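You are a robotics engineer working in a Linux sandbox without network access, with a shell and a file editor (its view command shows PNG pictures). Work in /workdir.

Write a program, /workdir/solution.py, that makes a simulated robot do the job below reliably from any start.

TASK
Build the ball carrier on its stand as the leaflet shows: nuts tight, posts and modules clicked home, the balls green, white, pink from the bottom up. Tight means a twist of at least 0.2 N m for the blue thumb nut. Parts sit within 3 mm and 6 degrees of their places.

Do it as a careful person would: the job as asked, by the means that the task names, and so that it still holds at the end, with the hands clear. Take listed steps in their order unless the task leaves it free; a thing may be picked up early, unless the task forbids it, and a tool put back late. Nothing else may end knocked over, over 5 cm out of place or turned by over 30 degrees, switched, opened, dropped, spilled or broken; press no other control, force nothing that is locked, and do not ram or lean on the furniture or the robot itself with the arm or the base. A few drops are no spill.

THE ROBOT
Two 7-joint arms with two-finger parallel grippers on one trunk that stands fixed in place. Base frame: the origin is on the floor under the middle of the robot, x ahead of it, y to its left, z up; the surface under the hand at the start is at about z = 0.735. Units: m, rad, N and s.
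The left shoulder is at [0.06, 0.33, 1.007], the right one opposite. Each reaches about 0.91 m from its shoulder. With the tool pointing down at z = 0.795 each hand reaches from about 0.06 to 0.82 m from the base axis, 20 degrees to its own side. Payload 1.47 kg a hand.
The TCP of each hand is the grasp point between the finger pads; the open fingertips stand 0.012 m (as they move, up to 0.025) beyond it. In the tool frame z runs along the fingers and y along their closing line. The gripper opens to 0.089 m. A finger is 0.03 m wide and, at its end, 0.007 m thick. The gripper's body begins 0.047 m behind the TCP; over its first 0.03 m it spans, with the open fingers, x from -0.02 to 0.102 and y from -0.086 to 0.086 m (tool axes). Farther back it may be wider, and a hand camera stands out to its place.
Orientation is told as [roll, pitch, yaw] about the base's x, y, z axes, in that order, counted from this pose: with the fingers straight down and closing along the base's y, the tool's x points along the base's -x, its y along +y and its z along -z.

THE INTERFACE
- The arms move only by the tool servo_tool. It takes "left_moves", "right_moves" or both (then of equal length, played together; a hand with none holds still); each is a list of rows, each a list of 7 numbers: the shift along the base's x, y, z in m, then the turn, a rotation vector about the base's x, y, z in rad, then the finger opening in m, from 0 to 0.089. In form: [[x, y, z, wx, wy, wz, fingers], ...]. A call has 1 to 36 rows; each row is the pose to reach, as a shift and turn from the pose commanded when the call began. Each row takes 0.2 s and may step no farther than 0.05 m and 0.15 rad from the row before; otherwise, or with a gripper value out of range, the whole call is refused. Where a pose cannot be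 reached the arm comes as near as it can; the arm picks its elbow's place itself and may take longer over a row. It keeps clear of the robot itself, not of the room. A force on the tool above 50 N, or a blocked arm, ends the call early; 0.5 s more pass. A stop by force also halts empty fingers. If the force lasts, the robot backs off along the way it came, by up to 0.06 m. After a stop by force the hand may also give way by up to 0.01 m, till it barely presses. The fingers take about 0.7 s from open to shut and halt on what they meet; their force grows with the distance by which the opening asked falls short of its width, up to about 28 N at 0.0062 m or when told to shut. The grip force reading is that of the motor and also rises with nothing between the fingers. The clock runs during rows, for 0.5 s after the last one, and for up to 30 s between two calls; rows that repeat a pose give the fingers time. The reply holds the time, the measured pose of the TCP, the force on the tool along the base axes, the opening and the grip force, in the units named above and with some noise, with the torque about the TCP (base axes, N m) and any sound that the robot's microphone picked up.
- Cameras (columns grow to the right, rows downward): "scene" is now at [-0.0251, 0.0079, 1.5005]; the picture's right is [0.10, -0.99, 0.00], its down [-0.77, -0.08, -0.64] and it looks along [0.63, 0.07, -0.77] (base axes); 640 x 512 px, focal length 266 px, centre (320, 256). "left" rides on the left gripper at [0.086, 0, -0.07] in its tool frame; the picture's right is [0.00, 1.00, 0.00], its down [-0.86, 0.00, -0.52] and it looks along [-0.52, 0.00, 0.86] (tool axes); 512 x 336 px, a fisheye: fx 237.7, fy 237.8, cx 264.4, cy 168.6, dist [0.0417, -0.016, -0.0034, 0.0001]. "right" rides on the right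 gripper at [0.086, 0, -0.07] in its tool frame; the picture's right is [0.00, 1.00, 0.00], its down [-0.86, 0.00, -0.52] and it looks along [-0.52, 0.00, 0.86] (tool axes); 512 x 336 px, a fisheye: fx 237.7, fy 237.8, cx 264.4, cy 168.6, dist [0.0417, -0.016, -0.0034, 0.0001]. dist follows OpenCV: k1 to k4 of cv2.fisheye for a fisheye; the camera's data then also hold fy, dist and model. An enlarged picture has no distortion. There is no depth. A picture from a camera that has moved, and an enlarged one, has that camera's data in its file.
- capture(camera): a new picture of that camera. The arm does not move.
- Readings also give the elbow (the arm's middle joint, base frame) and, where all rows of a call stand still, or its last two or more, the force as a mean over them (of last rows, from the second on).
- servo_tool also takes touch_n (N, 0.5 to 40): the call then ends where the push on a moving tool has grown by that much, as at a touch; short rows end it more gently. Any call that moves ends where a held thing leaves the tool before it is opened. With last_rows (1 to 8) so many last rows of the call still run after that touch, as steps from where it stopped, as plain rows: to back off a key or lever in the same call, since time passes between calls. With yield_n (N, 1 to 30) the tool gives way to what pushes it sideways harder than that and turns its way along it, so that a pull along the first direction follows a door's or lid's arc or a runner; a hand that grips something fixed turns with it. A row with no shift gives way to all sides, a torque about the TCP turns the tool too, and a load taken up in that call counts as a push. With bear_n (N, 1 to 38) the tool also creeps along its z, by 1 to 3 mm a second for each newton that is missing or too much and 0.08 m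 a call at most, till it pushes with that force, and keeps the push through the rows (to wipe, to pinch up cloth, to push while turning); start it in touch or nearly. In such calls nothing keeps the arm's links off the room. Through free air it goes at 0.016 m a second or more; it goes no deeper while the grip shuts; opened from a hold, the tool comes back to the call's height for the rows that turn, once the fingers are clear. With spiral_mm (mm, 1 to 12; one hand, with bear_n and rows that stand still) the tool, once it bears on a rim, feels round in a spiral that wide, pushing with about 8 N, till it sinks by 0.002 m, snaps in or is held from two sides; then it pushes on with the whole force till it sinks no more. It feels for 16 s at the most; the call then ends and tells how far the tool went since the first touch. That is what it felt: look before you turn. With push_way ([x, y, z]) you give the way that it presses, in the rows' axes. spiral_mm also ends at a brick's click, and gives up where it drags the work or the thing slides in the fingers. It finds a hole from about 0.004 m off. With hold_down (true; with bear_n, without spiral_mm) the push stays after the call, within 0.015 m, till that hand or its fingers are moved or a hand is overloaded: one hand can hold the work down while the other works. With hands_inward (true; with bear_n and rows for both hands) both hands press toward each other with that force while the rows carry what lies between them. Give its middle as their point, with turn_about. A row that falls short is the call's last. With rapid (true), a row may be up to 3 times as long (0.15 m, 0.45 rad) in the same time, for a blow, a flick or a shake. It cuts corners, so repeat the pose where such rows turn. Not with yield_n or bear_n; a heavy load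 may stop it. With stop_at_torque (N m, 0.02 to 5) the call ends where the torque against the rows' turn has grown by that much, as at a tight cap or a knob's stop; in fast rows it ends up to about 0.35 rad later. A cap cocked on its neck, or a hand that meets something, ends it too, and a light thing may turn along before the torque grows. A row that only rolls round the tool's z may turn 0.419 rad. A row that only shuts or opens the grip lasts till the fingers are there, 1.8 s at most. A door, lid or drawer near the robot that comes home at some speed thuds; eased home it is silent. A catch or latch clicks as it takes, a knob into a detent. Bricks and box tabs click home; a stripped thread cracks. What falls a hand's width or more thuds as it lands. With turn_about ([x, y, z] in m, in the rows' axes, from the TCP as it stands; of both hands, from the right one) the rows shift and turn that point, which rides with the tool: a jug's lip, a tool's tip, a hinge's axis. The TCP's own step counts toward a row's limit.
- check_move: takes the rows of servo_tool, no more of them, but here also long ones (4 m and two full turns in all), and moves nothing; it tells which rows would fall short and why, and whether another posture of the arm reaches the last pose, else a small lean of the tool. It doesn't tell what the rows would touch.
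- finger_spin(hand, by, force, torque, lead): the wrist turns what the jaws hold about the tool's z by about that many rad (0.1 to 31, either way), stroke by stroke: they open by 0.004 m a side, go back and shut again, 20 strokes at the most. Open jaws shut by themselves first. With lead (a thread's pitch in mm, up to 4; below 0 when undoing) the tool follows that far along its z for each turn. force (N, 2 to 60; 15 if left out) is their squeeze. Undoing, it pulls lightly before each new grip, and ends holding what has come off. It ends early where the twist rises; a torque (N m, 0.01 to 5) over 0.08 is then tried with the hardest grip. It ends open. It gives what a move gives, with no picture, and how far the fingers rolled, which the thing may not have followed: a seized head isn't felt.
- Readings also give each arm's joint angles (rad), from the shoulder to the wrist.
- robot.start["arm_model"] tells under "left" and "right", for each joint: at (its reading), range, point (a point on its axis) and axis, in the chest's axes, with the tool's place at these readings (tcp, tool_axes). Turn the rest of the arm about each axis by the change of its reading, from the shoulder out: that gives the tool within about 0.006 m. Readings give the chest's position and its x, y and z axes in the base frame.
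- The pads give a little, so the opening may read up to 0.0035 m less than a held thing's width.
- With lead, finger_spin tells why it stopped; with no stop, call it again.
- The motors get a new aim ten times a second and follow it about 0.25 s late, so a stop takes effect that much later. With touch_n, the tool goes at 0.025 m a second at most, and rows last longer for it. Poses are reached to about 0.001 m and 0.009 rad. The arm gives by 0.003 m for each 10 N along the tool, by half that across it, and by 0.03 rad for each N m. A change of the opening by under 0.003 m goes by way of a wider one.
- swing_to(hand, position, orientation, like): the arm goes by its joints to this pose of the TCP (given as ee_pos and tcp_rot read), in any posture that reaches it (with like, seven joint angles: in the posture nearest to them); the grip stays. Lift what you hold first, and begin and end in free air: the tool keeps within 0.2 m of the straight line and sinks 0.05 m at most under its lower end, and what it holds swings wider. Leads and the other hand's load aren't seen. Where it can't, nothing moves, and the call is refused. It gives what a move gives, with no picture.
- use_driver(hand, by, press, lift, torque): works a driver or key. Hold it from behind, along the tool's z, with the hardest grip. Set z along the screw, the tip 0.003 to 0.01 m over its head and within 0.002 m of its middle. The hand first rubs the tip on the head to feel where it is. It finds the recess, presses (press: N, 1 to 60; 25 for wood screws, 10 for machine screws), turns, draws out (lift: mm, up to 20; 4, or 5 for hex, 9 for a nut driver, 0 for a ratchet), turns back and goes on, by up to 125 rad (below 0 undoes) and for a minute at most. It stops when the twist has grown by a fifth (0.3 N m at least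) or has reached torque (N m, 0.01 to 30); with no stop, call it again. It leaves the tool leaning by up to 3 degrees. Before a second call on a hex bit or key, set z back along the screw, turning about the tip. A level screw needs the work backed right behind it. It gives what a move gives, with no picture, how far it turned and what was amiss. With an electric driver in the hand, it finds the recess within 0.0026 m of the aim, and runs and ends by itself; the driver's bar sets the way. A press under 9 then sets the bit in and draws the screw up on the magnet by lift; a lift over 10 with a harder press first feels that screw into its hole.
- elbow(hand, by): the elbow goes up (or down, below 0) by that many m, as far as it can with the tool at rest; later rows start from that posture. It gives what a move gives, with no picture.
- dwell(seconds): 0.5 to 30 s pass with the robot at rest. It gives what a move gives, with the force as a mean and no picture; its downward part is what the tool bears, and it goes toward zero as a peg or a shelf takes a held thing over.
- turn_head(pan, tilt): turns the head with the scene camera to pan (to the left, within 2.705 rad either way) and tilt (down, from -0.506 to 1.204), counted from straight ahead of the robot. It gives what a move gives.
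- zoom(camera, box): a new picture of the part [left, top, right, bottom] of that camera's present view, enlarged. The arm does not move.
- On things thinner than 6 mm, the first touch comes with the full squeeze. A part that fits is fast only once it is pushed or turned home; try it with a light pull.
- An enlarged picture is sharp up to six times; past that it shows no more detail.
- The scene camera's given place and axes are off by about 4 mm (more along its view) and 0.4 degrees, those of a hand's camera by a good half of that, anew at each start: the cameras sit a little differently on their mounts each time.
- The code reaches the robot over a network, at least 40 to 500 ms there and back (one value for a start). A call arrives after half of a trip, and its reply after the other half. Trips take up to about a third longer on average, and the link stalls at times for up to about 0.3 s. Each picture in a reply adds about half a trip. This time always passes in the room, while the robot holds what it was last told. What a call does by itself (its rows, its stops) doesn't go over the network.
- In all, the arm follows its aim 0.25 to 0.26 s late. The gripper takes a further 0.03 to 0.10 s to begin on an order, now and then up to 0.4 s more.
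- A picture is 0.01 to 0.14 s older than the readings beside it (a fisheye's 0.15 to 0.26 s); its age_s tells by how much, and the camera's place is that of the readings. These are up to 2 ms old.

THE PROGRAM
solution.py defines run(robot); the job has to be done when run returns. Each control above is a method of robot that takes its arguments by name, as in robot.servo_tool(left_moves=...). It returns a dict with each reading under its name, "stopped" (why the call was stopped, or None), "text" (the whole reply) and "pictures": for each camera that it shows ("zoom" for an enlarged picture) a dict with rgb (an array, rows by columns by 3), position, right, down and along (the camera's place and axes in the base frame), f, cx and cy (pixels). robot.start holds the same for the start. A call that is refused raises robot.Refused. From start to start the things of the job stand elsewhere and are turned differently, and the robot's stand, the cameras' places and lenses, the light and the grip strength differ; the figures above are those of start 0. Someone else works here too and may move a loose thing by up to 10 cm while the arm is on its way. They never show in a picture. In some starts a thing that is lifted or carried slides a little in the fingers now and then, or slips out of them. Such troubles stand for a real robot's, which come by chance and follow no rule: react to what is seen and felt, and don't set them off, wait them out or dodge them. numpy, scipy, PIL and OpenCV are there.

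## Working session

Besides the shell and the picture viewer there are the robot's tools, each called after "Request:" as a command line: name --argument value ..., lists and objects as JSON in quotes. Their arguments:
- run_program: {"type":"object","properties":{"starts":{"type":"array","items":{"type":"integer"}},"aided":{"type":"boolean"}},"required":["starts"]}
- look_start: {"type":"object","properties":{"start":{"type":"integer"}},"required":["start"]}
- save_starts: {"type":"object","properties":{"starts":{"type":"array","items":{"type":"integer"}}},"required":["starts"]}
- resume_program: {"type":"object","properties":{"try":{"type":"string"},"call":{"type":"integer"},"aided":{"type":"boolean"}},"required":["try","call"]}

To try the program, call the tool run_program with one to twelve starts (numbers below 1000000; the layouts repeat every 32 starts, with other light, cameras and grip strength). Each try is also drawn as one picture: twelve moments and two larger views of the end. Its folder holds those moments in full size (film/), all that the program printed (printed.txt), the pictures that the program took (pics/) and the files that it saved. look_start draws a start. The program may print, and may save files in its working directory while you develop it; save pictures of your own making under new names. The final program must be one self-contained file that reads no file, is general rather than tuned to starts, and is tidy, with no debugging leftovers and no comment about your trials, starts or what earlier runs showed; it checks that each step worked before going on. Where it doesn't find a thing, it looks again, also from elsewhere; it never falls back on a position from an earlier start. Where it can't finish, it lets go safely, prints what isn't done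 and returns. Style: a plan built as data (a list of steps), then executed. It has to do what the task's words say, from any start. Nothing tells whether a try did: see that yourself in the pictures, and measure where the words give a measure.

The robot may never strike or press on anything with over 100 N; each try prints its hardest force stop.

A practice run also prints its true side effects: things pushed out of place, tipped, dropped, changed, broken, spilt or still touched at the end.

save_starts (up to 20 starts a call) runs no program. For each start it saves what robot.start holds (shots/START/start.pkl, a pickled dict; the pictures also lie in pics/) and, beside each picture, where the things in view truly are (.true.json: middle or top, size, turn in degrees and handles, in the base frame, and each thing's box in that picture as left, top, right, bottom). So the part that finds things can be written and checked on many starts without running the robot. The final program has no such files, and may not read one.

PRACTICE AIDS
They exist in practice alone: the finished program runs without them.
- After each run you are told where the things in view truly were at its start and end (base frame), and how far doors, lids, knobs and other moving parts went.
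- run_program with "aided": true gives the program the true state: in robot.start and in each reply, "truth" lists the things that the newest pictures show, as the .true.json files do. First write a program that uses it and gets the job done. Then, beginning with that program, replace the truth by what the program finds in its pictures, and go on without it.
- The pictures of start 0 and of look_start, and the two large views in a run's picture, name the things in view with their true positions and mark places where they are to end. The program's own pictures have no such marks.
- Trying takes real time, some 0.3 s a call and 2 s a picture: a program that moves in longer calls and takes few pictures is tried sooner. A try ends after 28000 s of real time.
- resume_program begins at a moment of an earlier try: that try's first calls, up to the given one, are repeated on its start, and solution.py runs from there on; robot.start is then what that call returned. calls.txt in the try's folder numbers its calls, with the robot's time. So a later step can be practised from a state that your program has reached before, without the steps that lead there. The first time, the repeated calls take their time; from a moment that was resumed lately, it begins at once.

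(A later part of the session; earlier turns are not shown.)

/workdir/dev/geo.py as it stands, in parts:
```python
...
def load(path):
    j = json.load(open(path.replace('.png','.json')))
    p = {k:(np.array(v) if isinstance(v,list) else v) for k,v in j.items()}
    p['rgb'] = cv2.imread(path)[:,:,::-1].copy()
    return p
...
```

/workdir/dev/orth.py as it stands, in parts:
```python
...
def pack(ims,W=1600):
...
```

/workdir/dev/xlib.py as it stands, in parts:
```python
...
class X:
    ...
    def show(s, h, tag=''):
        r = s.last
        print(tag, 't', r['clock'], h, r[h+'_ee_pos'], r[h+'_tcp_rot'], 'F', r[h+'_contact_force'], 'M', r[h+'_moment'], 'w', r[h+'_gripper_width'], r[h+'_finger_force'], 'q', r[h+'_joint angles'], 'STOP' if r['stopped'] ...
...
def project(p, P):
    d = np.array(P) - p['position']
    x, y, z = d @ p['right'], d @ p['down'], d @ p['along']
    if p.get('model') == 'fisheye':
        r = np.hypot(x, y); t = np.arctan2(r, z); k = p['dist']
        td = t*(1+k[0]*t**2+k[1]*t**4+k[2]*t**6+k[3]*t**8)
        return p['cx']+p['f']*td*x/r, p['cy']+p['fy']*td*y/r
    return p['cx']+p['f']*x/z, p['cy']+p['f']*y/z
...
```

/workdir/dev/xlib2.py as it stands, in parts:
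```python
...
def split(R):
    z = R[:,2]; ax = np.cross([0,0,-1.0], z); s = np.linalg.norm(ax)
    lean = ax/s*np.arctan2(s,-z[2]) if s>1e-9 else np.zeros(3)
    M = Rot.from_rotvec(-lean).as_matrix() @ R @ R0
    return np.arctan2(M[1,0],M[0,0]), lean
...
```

View /tmp/m.png

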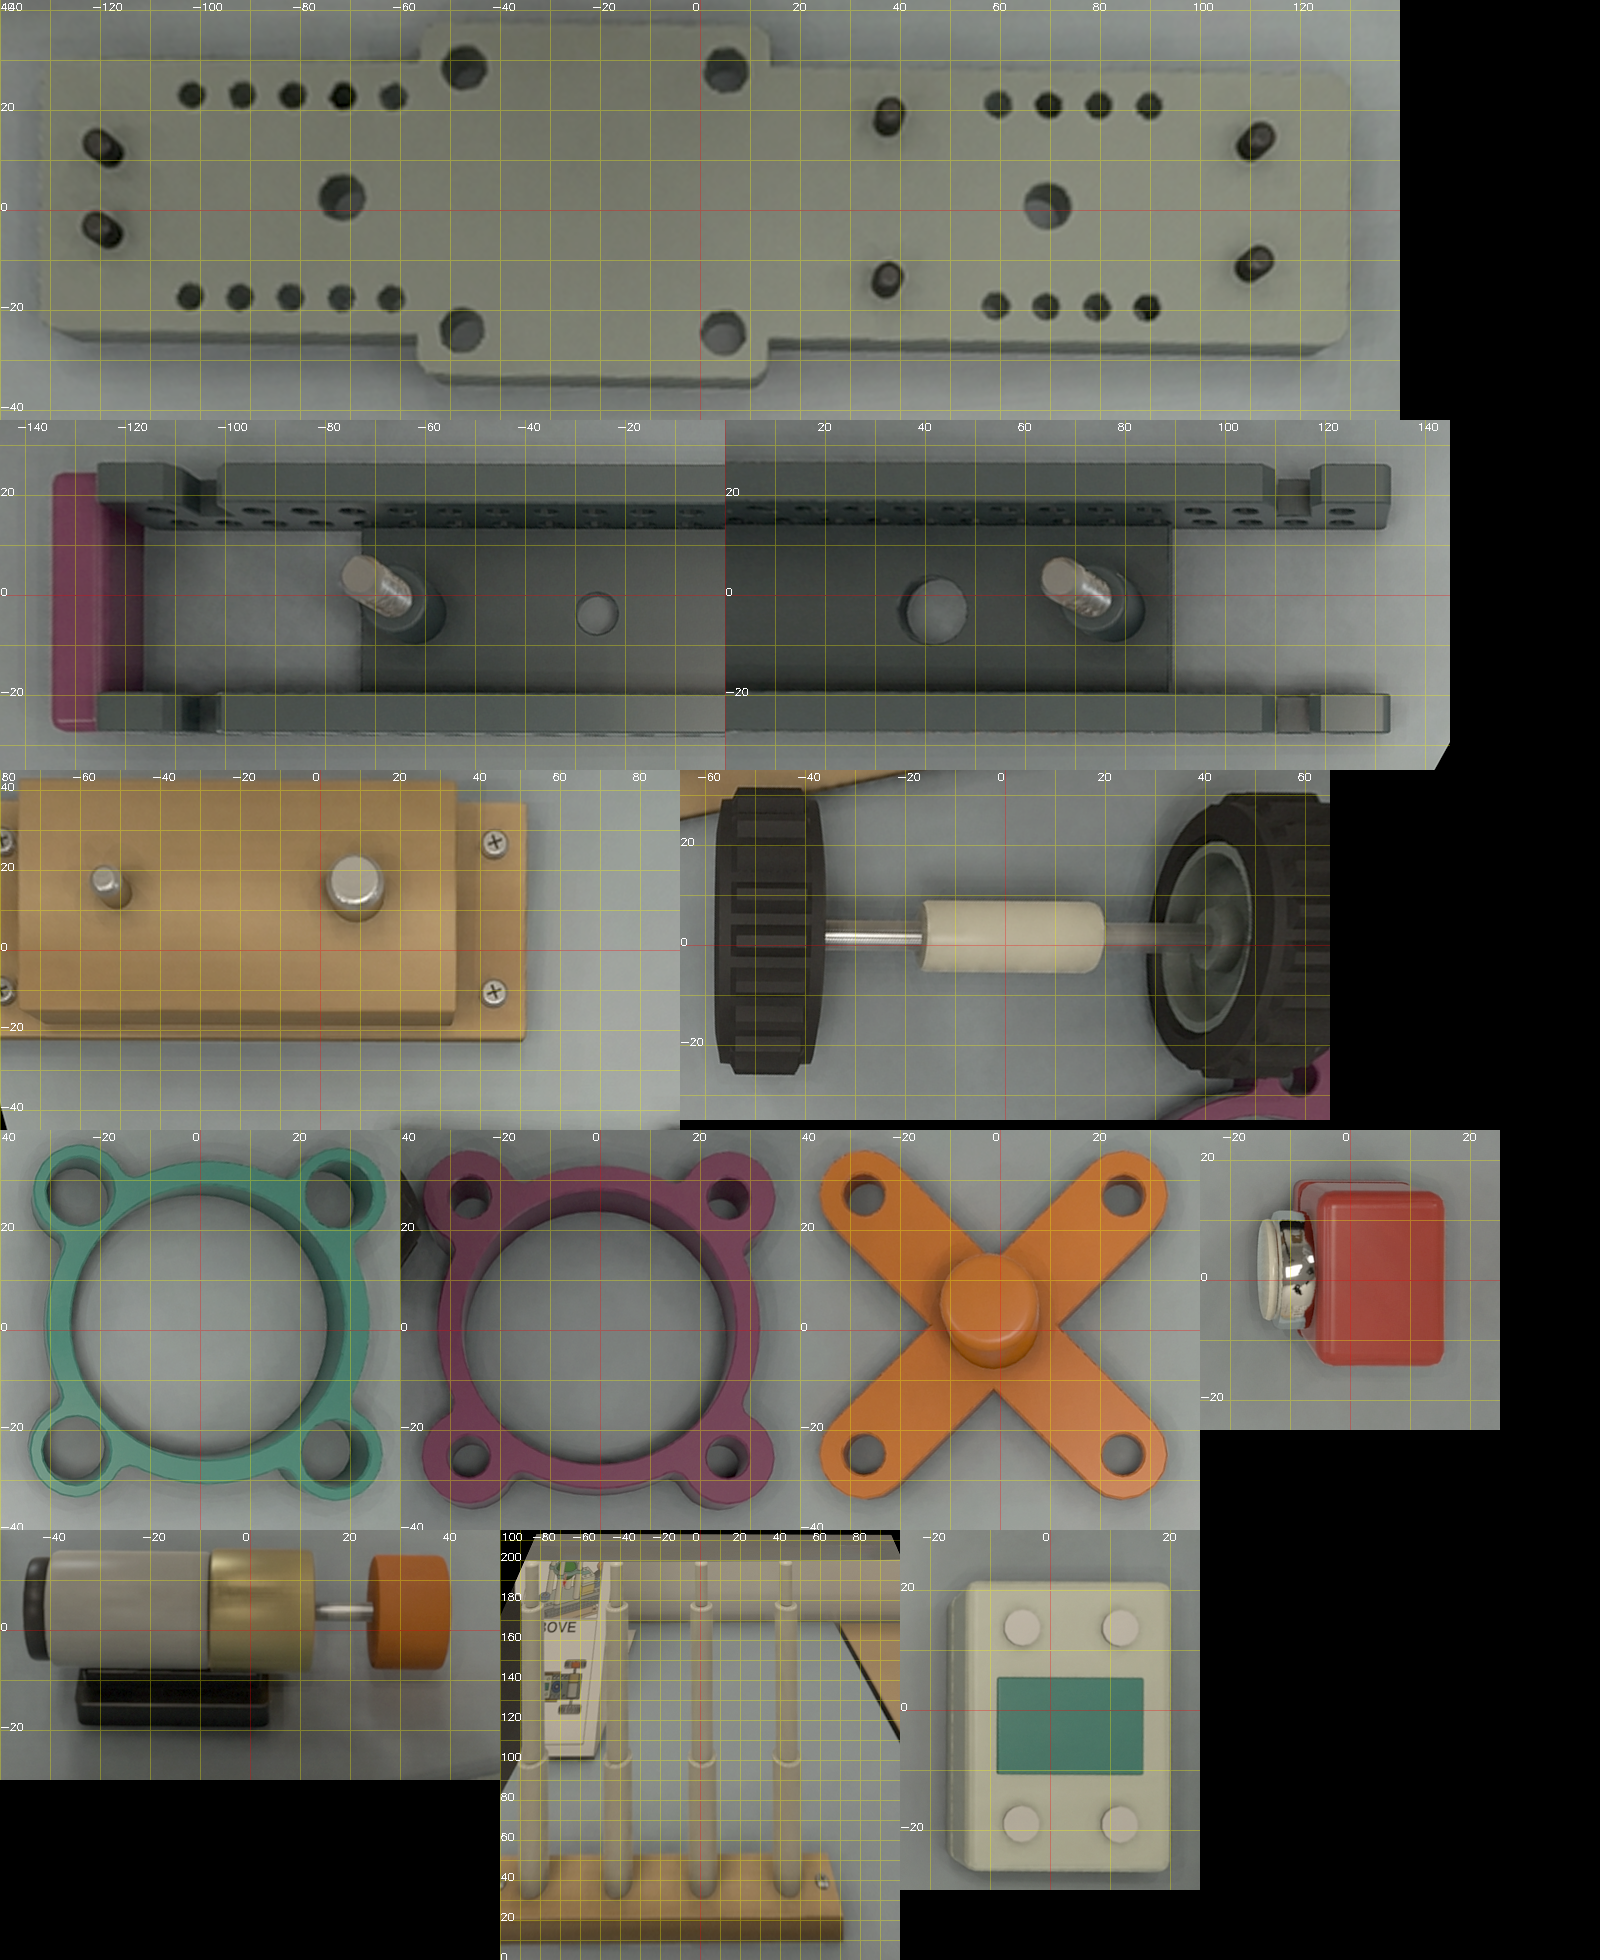

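```bash
cd /workdir; mkdir -p src; cat > src/10_geometry.py <<'EOF'
from dataclasses import dataclass

import cv2
import numpy as np
from scipy.spatial.transform import Rotation

MM = 0.001
TABLE_Z = 0.735
UP = np.array([0.0, 0.0, 1.0])


# ---------------------------------------------------------------- geometry

def pose(position=(0, 0, 0), yaw=0.0, rotation=None):
    """A 4x4 pose from a position and either a yaw or a rotation matrix."""
    result = np.eye(4)
    result[:3, :3] = turn(UP * yaw) if rotation is None else rotation
    result[:3, 3] = position
    return result


def turn(rotation_vector):
    return Rotation.from_rotvec(rotation_vector).as_matrix()


def turn_between(start, end):
    """The rotation vector (base axes) that takes one pose's axes to another's."""
    return Rotation.from_matrix(end[:3, :3] @ start[:3, :3].T).as_rotvec()


def moved(start, shift=(0, 0, 0), rotation_vector=(0, 0, 0)):
    """A pose shifted, and turned about its own origin, in base axes."""
    return pose(start[:3, 3] + shift, rotation=turn(rotation_vector) @ start[:3, :3])


def apply(frame, points):
    return np.asarray(points) @ frame[:3, :3].T + frame[:3, 3]


def inverse(frame):
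    return pose(-frame[:3, :3].T @ frame[:3, 3], rotation=frame[:3, :3].T)


def yaw_of(frame):
    return np.arctan2(frame[1, 0], frame[0, 0])


def length(vectors):
    return np.linalg.norm(vectors, axis=-1)


def unit(vectors):
    return vectors / np.maximum(length(vectors), 1e-12)[..., None]


def dot(a, b):
    return np.sum(a * b, axis=-1)


def wrap(angle, period=2 * np.pi):
    return (angle + period / 2) % period - period / 2


# ------------------------------------------------------------------ shapes

AXES = {"z": np.eye(3), "y": turn([-np.pi / 2, 0, 0]), "x": turn([0, np.pi / 2, 0])}


@dataclass
class Solid:
    """A block with rounded corners and rims. Rods, rings and balls are special cases.

    One without thickness is a mark: a patch of colour on a face. One without a
    colour hides things and is in the way, but its outline is not looked for.
    """
    colour: str
    frame: np.ndarray
    half: np.ndarray
    corner: float = 0.0
    rim: float = 0.0
    bore: float = 0.0


def block(colour, centre, size, corner=0.0, rim=0.0, yaw=0.0):
    """A block; all measures are in mm."""
    return Solid(colour, pose(np.multiply(centre, MM), yaw), np.multiply(size, MM / 2),
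                 corner * MM, rim * MM)


def rod(colour, centre, diameter, height, axis="z", rim=0.0, bore=0.0):
    """A cylinder or ring; all measures are in mm."""
    return Solid(colour, pose(np.multiply(centre, MM), rotation=AXES[axis]),
                 np.multiply([diameter, diameter, height], MM / 2),
                 diameter * MM / 2, rim * MM, bore * MM / 2)


def contour(half_x, half_y, corner, pitch):
    """Points and outward normals round a rounded rectangle."""
    points, normals = [], []
    inner = np.array([half_x - corner, half_y - corner, 0.0])
    for quarter in range(4):
        out, ahead = turn(UP * quarter * np.pi / 2).T[:2]
        side = abs(inner @ ahead)
        for t in spread(2 * side, pitch):
            points.append(out * (abs(inner @ out) + corner) + ahead * side * t)
            normals.append(out)
        for t in spread(corner * np.pi / 2, pitch, 3 * (corner > 2 * MM)):
            normal = turn(UP * (t + 1) * np.pi / 4) @ out
            points.append(inner * np.sign(np.round(out + ahead)) + normal * corner)
            normals.append(normal)
    return np.reshape(points, (-1, 3)), np.reshape(normals, (-1, 3))


def spread(span, pitch, least=0):
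    """Evenly spaced values in (-1, 1), one for each pitch of the span."""
    count = max(least, int(span / pitch + 0.47))
    return (2 * np.arange(count) + 1) / max(count, 1) - 1


def solid_edges(solid, pitch):
    """Samples on a solid's edges: core point, tangent, both faces' normals, rounding."""
    a, b, h = solid.half
    rims = [(*contour(a, b, solid.corner, pitch), solid.rim)]
    if solid.bore:
        points, normals = contour(solid.bore, solid.bore, solid.bore, pitch)
        rims.append((points, -normals, 0.0))
    edges = []
    for points, normals, rounding in rims:
        for side in (1, -1) if h else (1,):
            for point, normal in zip(points, normals):
                core = point - rounding * normal + UP * side * (h - rounding)
                edges.append((core, np.cross(UP, normal), UP * side, normal, rounding))
    for sx, sy in ((1, 1), (1, -1), (-1, 1), (-1, -1)):
        for t in spread(2 * (h - solid.rim), pitch):
            core = [sx * (a - solid.corner), sy * (b - solid.corner), t * (h - solid.rim)]
            edges.append((core, UP, [sx, 0, 0], [0, sy, 0], solid.corner))
    axes = solid.frame[:3, :3]
    return [(apply(solid.frame, core), axes @ tangent, axes @ first, axes @ second,
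             rounding, solid.colour, h == 0) for core, tangent, first, second, rounding in edges]


class Shape:
    """A rigid thing made of solids: gives distances to it, and samples of its edges."""

    def __init__(self, solids, pitch=2.5):
        self.solids = [s for s in solids if s.half[2] > 0]
        self.frames = np.array([inverse(s.frame) for s in self.solids])
        self.halves = np.array([s.half for s in self.solids])
        self.corners, self.rims, self.bores = np.array(
            [(s.corner, s.rim, s.bore) for s in self.solids]).T
        self.solid_colours = np.array([s.colour for s in self.solids])
        signs = np.array(np.meshgrid(*[(-1, 1)] * 3)).reshape(3, -1).T
        self.hull = np.vstack([apply(s.frame, signs * s.half) for s in self.solids])
        self.low, self.high = self.hull.min(0), self.hull.max(0)
        self.middle = (self.low + self.high) / 2
        self.radius = length(self.hull - self.middle).max()
        edges = [e for s in solids if s.colour for e in solid_edges(s, pitch * MM)]
        self.edges = [np.array(column) for column in zip(*edges)]

    def distances(self, points):
        """Signed distance from each point (shape frame) to each solid."""
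        local = np.tensordot(points, self.frames[:, :3, :3], (-1, -1)) + self.frames[:, :3, 3]
        x = np.abs(local[..., 0]) - self.halves[:, 0] + self.corners
        y = np.abs(local[..., 1]) - self.halves[:, 1] + self.corners
        flat = quadrant_distance(x, y) - self.corners
        if self.bores.any():
            inside = self.bores - np.hypot(local[..., 0], local[..., 1])
            flat = np.where(self.bores > 0, np.maximum(flat, inside), flat)
        z = np.abs(local[..., 2]) - self.halves[:, 2]
        return quadrant_distance(flat + self.rims, z + self.rims) - self.rims

    def struck(self, frame, starts, directions):
        """For each ray the index of the solid that it meets first, or -1."""
        starts = apply(inverse(frame), starts)
        directions = directions @ frame[:3, :3]
        nearest = dot(self.middle - starts, directions)
        miss = length(starts + nearest[:, None] * directions - self.middle)
        along = np.maximum(nearest - self.radius, 0.0)
        result = np.full(len(starts), -1)
        live = np.flatnonzero((miss < self.radius) & (nearest > -self.radius))
        while len(live):
            gaps = self.distances(starts[live] + along[live, None] * directions[live])
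            gap = gaps.min(1)
            result[live[gap < 0]] = gaps.argmin(1)[gap < 0]
            along[live] += np.maximum(gap, 2 * MM)
            live = live[(gap >= 0) & (along[live] < nearest[live] + self.radius)]
        return result


def quadrant_distance(x, y):
    return np.hypot(np.maximum(x, 0), np.maximum(y, 0)) + np.minimum(np.maximum(x, y), 0)
EOF
python - <<'EOF'
import sys; sys.path.insert(0,'dev')
import pickle, json, numpy as np
from xlib import project
# colour statistics relative to the table
off={'battery block':[(0,0,0.012)],'headlamp':[(0.004,0,0.014)],'green cargo ball':[(0,0,0)],'white cargo ball':[(0,0,0)],'pink cargo ball':[(0,0,0)],'rack cross':[(0,0,0.008)],'cart deck':[(-0.02,0,0)],'receiver block':[(0,0,0.011)],'cart chassis':[(-0.13,0,-0.005),(0,0,-0.02)],'wheelset':[(0,0,0),(0,0.049,0.02)],'drive motor':[(0,0.034,0.008),(0,0.003,0.012),(0,-0.025,0.012)]}
res={}
for s in range(20):
    st=pickle.load(open(f'shots/{s}/start.pkl','rb'))
    for cam in ('left','right','scene'):
        p=st['pictures'][cam]; H,W=p['rgb'].shape[:2]
        T=json.load(open(f'shots/{s}/pics/000_{cam}.true.json'))['things']
        g=np.stack(np.meshgrid(np.linspace(0.38,0.65,30),np.linspace(-0.25,0.5,60),[0.735]),-1).reshape(-1,3)
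        u,v=project(p,g); ok=(u>0)&(u<W)&(v>0)&(v<H)
        px=p['rgb'][v[ok].astype(int),u[ok].astype(int)].astype(float)+1
        br=np.log(px[:,2]/px[:,0]); sel=(br>np.percentile(br,50))&(br<np.percentile(br,90))
        tab=np.median(px[sel],0)
        res.setdefault('table',[]).append(np.r_[np.log(tab[0]/tab[2]),np.log(tab[1]**2/tab[0]/tab[2])/2,tab.mean()/100])
        if cam=='scene': continue
        for t in T:
            for k,o in enumerate(off.get(t['name'],[])):
                a=np.radians(t['yaw']); P=np.array(t['centre'])+[o[0]*np.cos(a)-o[1]*np.sin(a),o[0]*np.sin(a)+o[1]*np.cos(a),o[2]]
                if np.linalg.norm(P-p['position'])>0.45: continue
                u,v=project(p,P)
                if 2<u<W-2 and 2<v<H-2:
                    c=(p['rgb'][int(v),int(u)]+8.0)/(tab+8)
                    res.setdefault(t['name']+str(k),[]).append(np.r_[np.log(c[0]/c[2]),np.log(c[1]**2/c[0]/c[2])/2,c.mean()])
for k,v in res.items():
    v=np.array(v); print(f'{k:20s}',len(v),np.round(np.percentile(v,[10,50,90],axis=0).T,2).tolist())
EOF
```

```text
table                60 [[-0.18, -0.11, -0.03], [0.01, 0.02, 0.04], [1.1, 1.28, 1.47]]
cart chassis1        14 [[-0.02, -0.0, 0.02], [0.01, 0.03, 0.05], [0.37, 0.4, 0.48]]
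wheelset0            10 [[0.24, 0.26, 0.28], [0.02, 0.02, 0.03], [1.11, 1.25, 1.47]]
wheelset1            11 [[0.12, 0.18, 0.19], [-0.03, -0.02, -0.0], [0.24, 0.29, 0.31]]
cart deck0           23 [[0.11, 0.12, 0.13], [0.04, 0.05, 0.05], [0.91, 0.94, 1.01]]
battery block0       21 [[0.93, 1.34, 1.56], [0.24, 0.42, 0.52], [1.0, 1.11, 1.27]]
receiver block0      17 [[-0.46, -0.27, -0.11], [0.18, 0.27, 0.38], [0.69, 0.86, 1.02]]
drive motor0         13 [[1.37, 1.42, 1.53], [0.01, 0.03, 0.05], [0.67, 0.83, 0.94]]
drive motor1         14 [[0.49, 0.62, 0.69], [0.09, 0.12, 0.14], [0.89, 1.14, 1.47]]
drive motor2         14 [[0.15, 0.17, 0.18], [-0.0, 0.0, 0.01], [1.23, 1.32, 1.4]]
headlamp0            14 [[0.92, 1.2, 1.25], [-0.46, -0.43, -0.36], [0.67, 0.7, 0.87]]
cart chassis0        10 [[0.32, 0.35, 0.38], [-0.55, -0.5, -0.46], [0.46, 0.58, 0.61]]
rack cross0          6 [[0.98, 1.5, 1.64], [-0.06, 0.03, 0.1], [0.77, 0.82, 1.0]]
green cargo ball0    7 [[0.22, 0.25, 0.29], [0.33, 0.48, 0.5], [0.7, 0.81, 1.03]]
white cargo ball0    5 [[0.17, 0.19, 0.21], [-0.01, -0.0, 0.0], [1.47, 1.49, 1.75]]
pink cargo ball0     11 [[0.39, 0.41, 0.47], [-0.41, -0.33, -0.31], [0.97, 1.19, 1.27]]
```

```bash
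cd /workdir; cat > src/30_vision.py <<'EOF'
# ------------------------------------------------------------------ vision

# Warmth (log red/blue) and greenness of each colour, counted from the bench top's own,
# and the range of its brightness as a multiple of the bench top's.
COLOURS = {
    "yellow": (1.30, 0.42, 0.3, 9), "orange": (1.35, 0.02, 0.3, 9), "red": (1.10, -0.40, 0.2, 9),
    "purple": (0.30, -0.43, 0.1, 0.85), "pink": (0.41, -0.31, 0.55, 9),
    "green": (0.25, 0.44, 0.2, 9), "teal": (-0.28, 0.28, 0.15, 9), "blue": (-0.60, -0.03, 0.15, 9),
    "wood": (0.70, 0.06, 0.3, 9), "brass": (0.62, 0.13, 0.3, 9), "cream": (0.26, 0.025, 0.55, 9),
    "white": (0.18, 0.0, 0.6, 9), "pale": (0.19, 0.06, 0.5, 9), "grey": (0.12, 0.05, 0.5, 9),
}
GREEN_WEIGHT = 1.5


class View:
    """A picture, with its camera's pose (right, down, along) corrected for the mount's error."""

    def __init__(self, picture, mount=None, bench=None):
        self.picture = picture
        axes = np.column_stack([picture["right"], picture["down"], picture["along"]])
        self.given = pose(picture["position"], rotation=Rotation.from_matrix(axes).as_matrix())
        self.remount(np.eye(4) if mount is None else mount)
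        self.rgb = cv2.GaussianBlur(picture["rgb"].astype(np.float32), (0, 0), 0.7) + 8
        self.bench = self.bench_colour() if bench is None else bench
        self.fields = {}

    def remount(self, mount):
        self.frame = self.given @ mount
        self.eye = self.frame[:3, 3]

    def bench_colour(self):
        """The colour of the bench top, which is the bluish part of a wide picture."""
        pixels = self.rgb[::4, ::4].reshape(-1, 3)
        pixels = pixels[pixels.mean(1) > 0.55 * np.percentile(pixels.mean(1), 80)]
        blueness = pixels[:, 2] / pixels[:, 0]
        low, high = np.percentile(blueness, [72, 92])
        return np.median(pixels[(blueness >= low) & (blueness <= high)], axis=0)

    def project(self, points):
        """Pixel coordinates of points in the base frame."""
        picture = self.picture
        local = (points - self.eye) @ self.frame[:3, :3]
        scale = 1 / np.maximum(local[..., 2], 1e-6)
        if picture.get("model") == "fisheye":
            off = np.maximum(length(local[..., :2]), 1e-9)
            angle = np.arctan2(off, local[..., 2])
            scale = angle * np.polyval([*picture["dist"][::-1], 1], angle ** 2) / off
        focal = [picture["f"], picture.get("fy", picture["f"])]
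        return local[..., :2] * scale[..., None] * focal + [picture["cx"], picture["cy"]]

    def on_level(self, pixels, height):
        """The points at that height which these pixels of an enlarged picture show."""
        flat = (pixels - [self.picture["cx"], self.picture["cy"]]) / self.picture["f"]
        rays = flat @ self.frame[:3, :2].T + self.frame[:3, 2]
        return self.eye + rays * ((height - self.eye[2]) / rays[..., 2])[..., None]

    def shows(self, points, border=2):
        pixels = self.project(points)
        size = np.array(self.rgb.shape[1::-1])
        return np.all((pixels > border) & (pixels < size - border), axis=-1)

    def pixel_size(self, point):
        return length(point - self.eye) / self.picture["f"]

    def field(self, colour, blur=0):
        """How much each pixel looks like the colour, from 0 to 1."""
        if (colour, blur) not in self.fields:
            self.fields[colour, blur] = (cv2.GaussianBlur(self.field(colour), (0, 0), blur) if blur
                                         else likeness(self.rgb / self.bench, colour))
        return self.fields[colour, blur]

    def sample(self, colours, points, blur=0):
        """The fields' values at the points, whose first axis goes with the colours."""
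        pixels = (self.project(points) - 0.5).astype(np.float32).reshape(len(points), -1, 2)
        values = np.zeros(pixels.shape[:2], np.float32)
        for colour in set(colours):
            rows = colours == colour
            values[rows] = cv2.remap(self.field(colour, blur), pixels[rows], None,
                                     cv2.INTER_LINEAR, borderMode=cv2.BORDER_REPLICATE)
        return values.reshape(points.shape[:-1])


def likeness(relative, colour):
    bright = relative.mean(-1)
    red, green, blue = np.moveaxis(np.log(relative), -1, 0)
    warm, greenish = red - blue, GREEN_WEIGHT * (green - (red + blue) / 2)
    if colour == "dark":
        return (np.clip((0.85 - bright) / 0.55, 0, 1)
                * np.clip((0.55 - np.hypot(warm, greenish)) / 0.2, 0, 1)).astype(np.float32)
    a, b, darkest, brightest = COLOURS[colour]
    b *= GREEN_WEIGHT
    strength = np.hypot(a, b)
    along = (warm * a + greenish * b) / strength
    aside = (warm * b - greenish * a) / (0.3 * np.maximum(along, strength) + 0.03)
    result = np.clip(along / strength, 0, 1) * np.exp(-aside ** 4)
    result *= np.clip((1.45 * strength + 0.15 - along) / 0.1, 0, 1)
    result *= np.clip((bright - darkest) / 0.1, 0, 1) * np.clip((brightest - bright) / 0.2, 0, 1)
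    return result.astype(np.float32)


def outline(view, shape, frame, others=()):
    """Points, outward normals and colours of the edges of a shape that a view should show."""
    cores, tangents, first, second, rounding, colours, marks = shape.edges
    cores = apply(frame, cores)
    tangents, first, second = (v @ frame[:3, :3].T for v in (tangents, first, second))
    rays = unit(cores - view.eye)
    normals = unit(np.cross(tangents, rays))
    normals *= np.sign(dot(normals, np.where(marks[:, None], second, first + second)))[:, None]
    points = cores + rounding[:, None] * normals
    keep = np.where(marks, dot(first, rays) < -0.2, dot(first, rays) * dot(second, rays) < 0)
    keep &= view.shows(points, 5)
    points, normals, rays, colours, marks = (v[keep] for v in (points, normals, rays, colours, marks))
    beside = points + np.where(marks[:, None], -1.5 * rays, 0.8 * normals) * MM
    keep = shape.struck(frame, beside, -rays) < 0
    behind = shape.struck(frame, beside, rays)
    keep &= marks | (behind < 0) | (shape.solid_colours[behind] != colours)
    for other, other_frame in others:
        keep[keep] = other.struck(other_frame, (beside - 2 * MM * rays)[keep], -rays[keep]) < 0
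    return points[keep], normals[keep], colours[keep]


def edge_offsets(view, points, normals, colours, reach):
    """How far along each normal the colour ends in the picture, and how clearly."""
    step = max(0.7 * view.pixel_size(points.mean(0)), 0.1 * MM)
    count = int(reach / step) + 2
    gap = max(2, int(round(0.35 * MM / step)))
    offsets = np.arange(-count - gap, count + gap + 1) * step
    values = view.sample(colours, points[:, None] + offsets[:, None] * normals[:, None])
    drops = sum(values[:, gap - k:-gap - k] - np.roll(values, -k, 1)[:, gap:-gap]
                for k in range(1, gap + 1)) / gap
    offsets = offsets[gap:-gap]
    best = np.argmax(drops * (1 - 0.4 * (offsets / offsets[-1]) ** 2), axis=1)
    inner = np.clip(best, 1, len(offsets) - 2)
    before, peak, after = (drops[np.arange(len(points)), inner + k] for k in (-1, 0, 1))
    shift = np.clip((before - after) / np.minimum(2 * (before - 2 * peak + after), -1e-6), -1, 1)
    return offsets[inner] + shift * step, np.clip((peak - 0.06) / 0.12, 0, 1) * (best == inner)


def robust_step(jacobian, offsets, weights, scale, spread_of, away):
    """Least squares that ignores outliers, with each unknown held to its prior by spread_of."""
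    prior = np.diag((0.3 * MM / np.asarray(spread_of)) ** 2)
    step = np.zeros(len(prior))
    for widen in (3, 2, 1.4, 1, 1):
        trust = weights * np.clip(1 - ((offsets - jacobian @ step) / (scale * widen)) ** 2, 0, 1) ** 2
        step = np.linalg.solve(jacobian.T @ (trust[:, None] * jacobian) + prior,
                               jacobian.T @ (trust * offsets) - prior @ away)
    return step


LYING = (1, 1, 1e-5, 1e-5, 1e-5, 1)      # how freely a fit may shift and turn a thing


def fit(views, shape, start, freedom=LYING, others=(), reaches=(3, 2, 1.2, 1.2), axes=np.eye(3)):
    """Refine a pose against the views' edges. Gives it with the share of edges that agree.

    freedom holds the spread allowed along and about the given axes.
    """
    frame, away = start, np.zeros(6)
    for reach in reaches:
        rows, offsets, weights, tolerance = [], [], [], 0.5 * MM
        for view in views:
            points, normals, colours = outline(view, shape, frame, others)
            if len(points):
                found, clear = edge_offsets(view, points, normals, colours, reach * MM)
                rows.append(np.hstack([normals @ axes, np.cross(points - frame[:3, 3], normals) @ axes]))
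                offsets.append(found)
                weights.append(clear)
                tolerance = max(tolerance, view.pixel_size(frame[:3, 3]))
        if sum(map(len, rows)) < 12:
            return start, 0.0
        rows, offsets, weights = map(np.concatenate, (rows, offsets, weights))
        step = robust_step(rows, offsets, weights, max(reach * MM / 2, tolerance), freedom, away)
        frame, away = moved(frame, axes @ step[:3], axes @ step[3:]), away + step
    return frame, float(np.mean(weights * (np.abs(offsets - rows @ step) < tolerance)))


def match(view, shape, guess, shift, yaws=(0.0,), others=(), grain=None):
    """Try a shape at shifts and yaws round a guess; gives the best pose and its score."""
    grain = grain or max(shift / 9, 1.3 * view.pixel_size(guess[:3, 3]))
    blur = round(0.6 * grain / view.pixel_size(guess[:3, 3]) * 2) / 2
    line = np.arange(-np.ceil(shift / grain), np.ceil(shift / grain) + 1) * grain
    shifts = np.stack(np.meshgrid(line, line, [0.0]), -1).reshape(-1, 3)
    best = guess, 0.0
    for yaw in yaws:
        frame = moved(guess, rotation_vector=UP * yaw)
        points, normals, colours = outline(view, shape, frame, others)
        if len(points) < 12:
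            continue
        few = slice(None, None, len(points) // 160 + 1)
        points, normals, colours = points[few, None] + shifts, normals[few, None], colours[few]
        drops = (view.sample(colours, points - grain * normals, blur)
                 - view.sample(colours, points + grain * normals, blur))
        scores = np.clip(drops, -0.2, 0.5).mean(0) * 2
        if scores.max() > best[1]:
            best = moved(frame, shifts[scores.argmax()]), float(scores.max())
    return best


def calibrate(views, shape, start, others=()):
    """The error of a camera's mount, from views of one level thing from several sides."""
    mount, frame, away = np.eye(4), start, np.zeros(9)
    spread_of = [1, 1, 1] + [5 * MM] * 3 + [0.01] * 3
    own = [fit([view], shape, match(view, shape, start, 9 * MM, np.radians([-2, 0, 2]), others)[0],
               (1, 1, 3 * MM, 1e-5, 1e-5, 1), others)[0] for view in views]
    for stage in range(5):
        rows, offsets, weights = [], [], []
        for view, own_frame in zip(views, own):
            seen_at = own_frame if stage == 0 else frame
            points, normals, colours = outline(view, shape, seen_at, others)
            found, clear = edge_offsets(view, points, normals, colours, 1.2 * MM)
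            modelled = apply(frame @ inverse(seen_at), points)
            axes = view.frame[:3, :3]
            rows.append(np.hstack([normals[:, :2], np.cross(points - frame[:3, 3], normals)[:, 2:],
                                   -normals @ axes, -np.cross(points - view.eye, normals) @ axes]))
            offsets.append(found + dot(points - modelled, normals))
            weights.append(clear)
        rows, offsets, weights = map(np.concatenate, (rows, offsets, weights))
        step = robust_step(rows, offsets, weights, (6 if stage == 0 else 0.6) * MM, spread_of, away)
        frame, away = moved(frame, [*step[:2], 0], UP * step[2]), away + step
        mount = mount @ pose(step[3:6], rotation=turn(step[6:]))
        for view in views:
            view.remount(mount)
    return mount, frame, float(np.mean(weights * (np.abs(offsets - rows @ step) < 0.5 * MM)))
EOF
cat > dev/models.py <<'EOF'
S=(-1,1)
def deck(t=8,ds=5.5,dp=9.3,dn=9.2,hx=-116,hy=8,bx=38,by=16,mx=110,my=12,px=-20,ps=26,pd=6,ph=8,pr=1.5,L=260,W=54,WW=70,sx=70,sy=20):
    return [block('grey',(0,0,t/2),(L,W,t),4), block('grey',(px,0,t/2),(WW,WW,t),4)]+\
      [rod('dark',(x,s*sy,t),ds,0) for x in (-100,-90,-80,-70,-60,60,70,80,90) for s in S]+\
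      [rod('dark',(px+a*ps,b*ps,t),dp,0) for a in S for b in S]+[rod('dark',(s*sx,0,t),dn,0) for s in S]+\
      [rod('dark',(x,s*y,t+ph/2-1),pd,ph+2,rim=pr) for x,y in ((hx,hy),(bx,by),(mx,my)) for s in S]
EOF
cat > dev/common.py <<'EOF'
import glob, pickle, sys, inspect
for f in sorted(glob.glob('/workdir/src/*.py')): exec(compile(open(f).read(),f,'exec'))
exec(open('/workdir/dev/models.py').read())
sys.path.insert(0,'/workdir/dev')
from orth import pack
np.set_printoptions(precision=2,suppress=True,linewidth=200)
def draw(view,shape,frame,others=(),scale=1.0,reach=1.5,im=None):
    if im is None: im=(255*(view.picture['rgb'][:,:,::-1]/255.)**0.75).astype(np.uint8)
    im=cv2.resize(im,None,fx=scale,fy=scale,interpolation=cv2.INTER_AREA if scale<1 else cv2.INTER_CUBIC)
    P,N,C=outline(view,shape,frame,others)
    if len(P):
        o,w=edge_offsets(view,P,N,C,reach*MM)
        for (u,v),oo,ww in zip((view.project(P)*scale-0.5),o,w):
            cv2.circle(im,(int(u*8),int(v*8)),8,(0,255,0) if ww>0.5 and abs(oo)<max(0.5*MM,view.pixel_size(P[0])) else (0,0,255),-1,cv2.LINE_AA,3)
    return im
def fitdims(views,builder,frame,names,freedom=LYING,reaches=(3,2,1.2,1,1),pitch=2.5,**init):
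    d={k:v.default for k,v in inspect.signature(builder).parameters.items()}; d.update(init); d0=dict(d)
    frames=frame if isinstance(frame,list) else [frame]; groups=views if isinstance(frame,list) else [views]
    for reach in reaches:
        sh=Shape(builder(**d),pitch); alts=[Shape(builder(**{**d,k:d[k]+1e-5}),pitch) for k in names]
        R=[];O=[];W=[]
        for gi,(vs,fr) in enumerate(zip(groups,frames)):
          for v in vs:
            P,N,C=outline(v,sh,fr)
            if not len(P): continue
            o,w=edge_offsets(v,P,N,C,reach*MM)
            cores=apply(fr,sh.edges[0]); rr=sh.edges[4]
            idx=np.array([np.argmin(length(cores+rr[:,None]*n-p)) for p,n in zip(P,N)])
            cols=[(dot((a.edges[0]-sh.edges[0])[idx]@fr[:3,:3].T,N)+(a.edges[4]-rr)[idx])/1e-8 if len(a.edges[0])==len(rr) else np.zeros(len(P)) for a in alts]
            Jp=np.zeros((len(P),6*len(frames))); Jp[:,6*gi:6*gi+6]=np.hstack([N,np.cross(P-fr[:3,3],N)])
            R.append(np.hstack([Jp,np.array(cols).T.reshape(len(P),-1)]));O.append(o);W.append(w)
        R,O,W=map(np.concatenate,(R,O,W))
        st=robust_step(R,O,W,max(reach/2,0.5)*MM,[*freedom]*len(frames)+[3*MM]*len(names),np.r_[np.zeros(6*len(frames)),[(d[k]-d0[k])*MM for k in names]])
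        frames=[moved(fr,st[6*i:6*i+3],st[6*i+3:6*i+6]) for i,fr in enumerate(frames)]
        for k,s in zip(names,st[6*len(frames):]): d[k]+=s/MM
    res=O-R@st; ok=(W>0.5)&(abs(res)<0.5*MM)
    print(builder.__name__,{k:round(float(d[k]),2) for k in names},'inl %.2f rms %.3f'%(ok.mean(),res[ok].std()/MM),[(f[:3,3]*1000,round(np.degrees(yaw_of(f)),1)) for f in frames])
    return Shape(builder(**d),pitch),(frames if isinstance(frame,list) else frames[0])
def show_mount(m): return m[:3,3]*1000, np.degrees(turn_between(np.eye(4),m))
EOF
cat > dev/t1.py <<'EOF'
exec(open('dev/common.py').read())
import time
L=pickle.load(open('runs/007_start8/survey8.pkl','rb'))
st=pickle.load(open('shots/8/start.pkl','rb'))
bench={h:View(st['pictures'][h]).bench for h in ('left','right')}; print(bench)
V=[View(l['pic'],bench=bench[l['hand']]) for l in L]
print([View(l['pic']).bench for l in L[:6]])
sh=Shape(deck(),3); g=pose([0.427,0.044,0.735],np.radians(-95))
t=time.time()
for ids in ([0,1,2,3,4,5],[0,1,2,3],[0,2],[31,32,33,34]):
    vs=[View(L[i]['pic'],bench=bench[L[i]['hand']]) for i in ids]
    m,f,q=calibrate(vs,sh,g); print(show_mount(m),f[:3,3]*1000,np.degrees(yaw_of(f)),q,time.time()-t)
    if len(ids)>3: sh2,f2=fitdims(vs,deck,f,'t ds dp dn hx hy bx by mx my px ps pd ph L W WW sx sy'.split(),reaches=(1.5,1,1))
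    if len(ids)==6: cv2.imwrite('/tmp/m.png',pack([draw(v,sh2,f2) for v in (vs[1],vs[4],vs[5])],1540))
EOF
python dev/t1.py
```

```text
{'left': array([117.15, 123.7 , 119.22], dtype=float32), 'right': array([117.3 , 121.44, 116.17], dtype=float32)}
[array([119.32, 124.96, 120.61], dtype=float32), array([116.23, 121.58, 117.01], dtype=float32), array([116.75, 122.06, 117.56], dtype=float32), array([123.49, 128.88, 124.12], dtype=float32), array([106.05, 110.2 , 106.32], dtype=float32), array([120.2 , 125.64, 120.46], dtype=float32)]
(array([-0.45, -2.07,  0.4 ]), array([ 0.23,  0.06, -0.29])) [425.73  44.56 735.  ] -95.35474175593708 0.8610535264015198 2.877415657043457
deck {'t': 8.03, 'ds': 5.46, 'dp': 8.98, 'dn': 9.31, 'hx': -116.02, 'hy': 8.01, 'bx': 38.0, 'by': 15.99, 'mx': 110.01, 'my': 12.02, 'px': -20.02, 'ps': 26.01, 'pd': 6.01, 'ph': 6.13, 'L': 259.93, 'W': 54.0, 'WW': 69.96, 'sx': 70.04, 'sy': 20.01} inl 0.89 rms 0.147 [(array([425.72,  44.55, 735.  ]), np.float64(-95.4))]
(array([-3.41, -2.11,  0.45]), array([ 0.21,  1.03, -1.92])) [425.71  44.56 735.  ] -93.45572465970525 0.8741830587387085 12.708683967590332
deck {'t': 8.01, 'ds': 5.43, 'dp': 9.01, 'dn': 9.29, 'hx': -116.07, 'hy': 8.01, 'bx': 38.02, 'by': 15.99, 'mx': 110.05, 'my': 12.02, 'px': -20.01, 'ps': 26.01, 'pd': 5.99, 'ph': 6.04, 'L': 259.93, 'W': 54.02, 'WW': 69.99, 'sx': 70.04, 'sy': 20.0} inl 0.90 rms 0.149 [(array([425.7 ,  44.56, 735.  ]), np.float64(-93.5))]
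(array([-0.17, -2.46,  0.38]), array([ 0.14, -0.05, -0.04])) [425.65  44.48 735.  ] -95.66035940347268 0.8019112944602966 21.89382553100586
(array([-1.06, -4.2 ,  2.79]), array([ 0.06,  0.84, -0.57])) [426.88  43.45 735.  ] -94.37582290510973 0.8550028204917908 23.142578601837158
deck {'t': 8.04, 'ds': 5.28, 'dp': 8.82, 'dn': 9.16, 'hx': -116.08, 'hy': 8.01, 'bx': 37.94, 'by': 16.0, 'mx': 110.01, 'my': 12.02, 'px': -20.02, 'ps': 26.01, 'pd': 5.97, 'ph': 5.91, 'L': 259.89, 'W': 54.01, 'WW': 70.02, 'sx': 70.04, 'sy': 20.0} inl 0.89 rms 0.178 [(array([426.87,  43.45, 735.  ]), np.float64(-94.4))]
```

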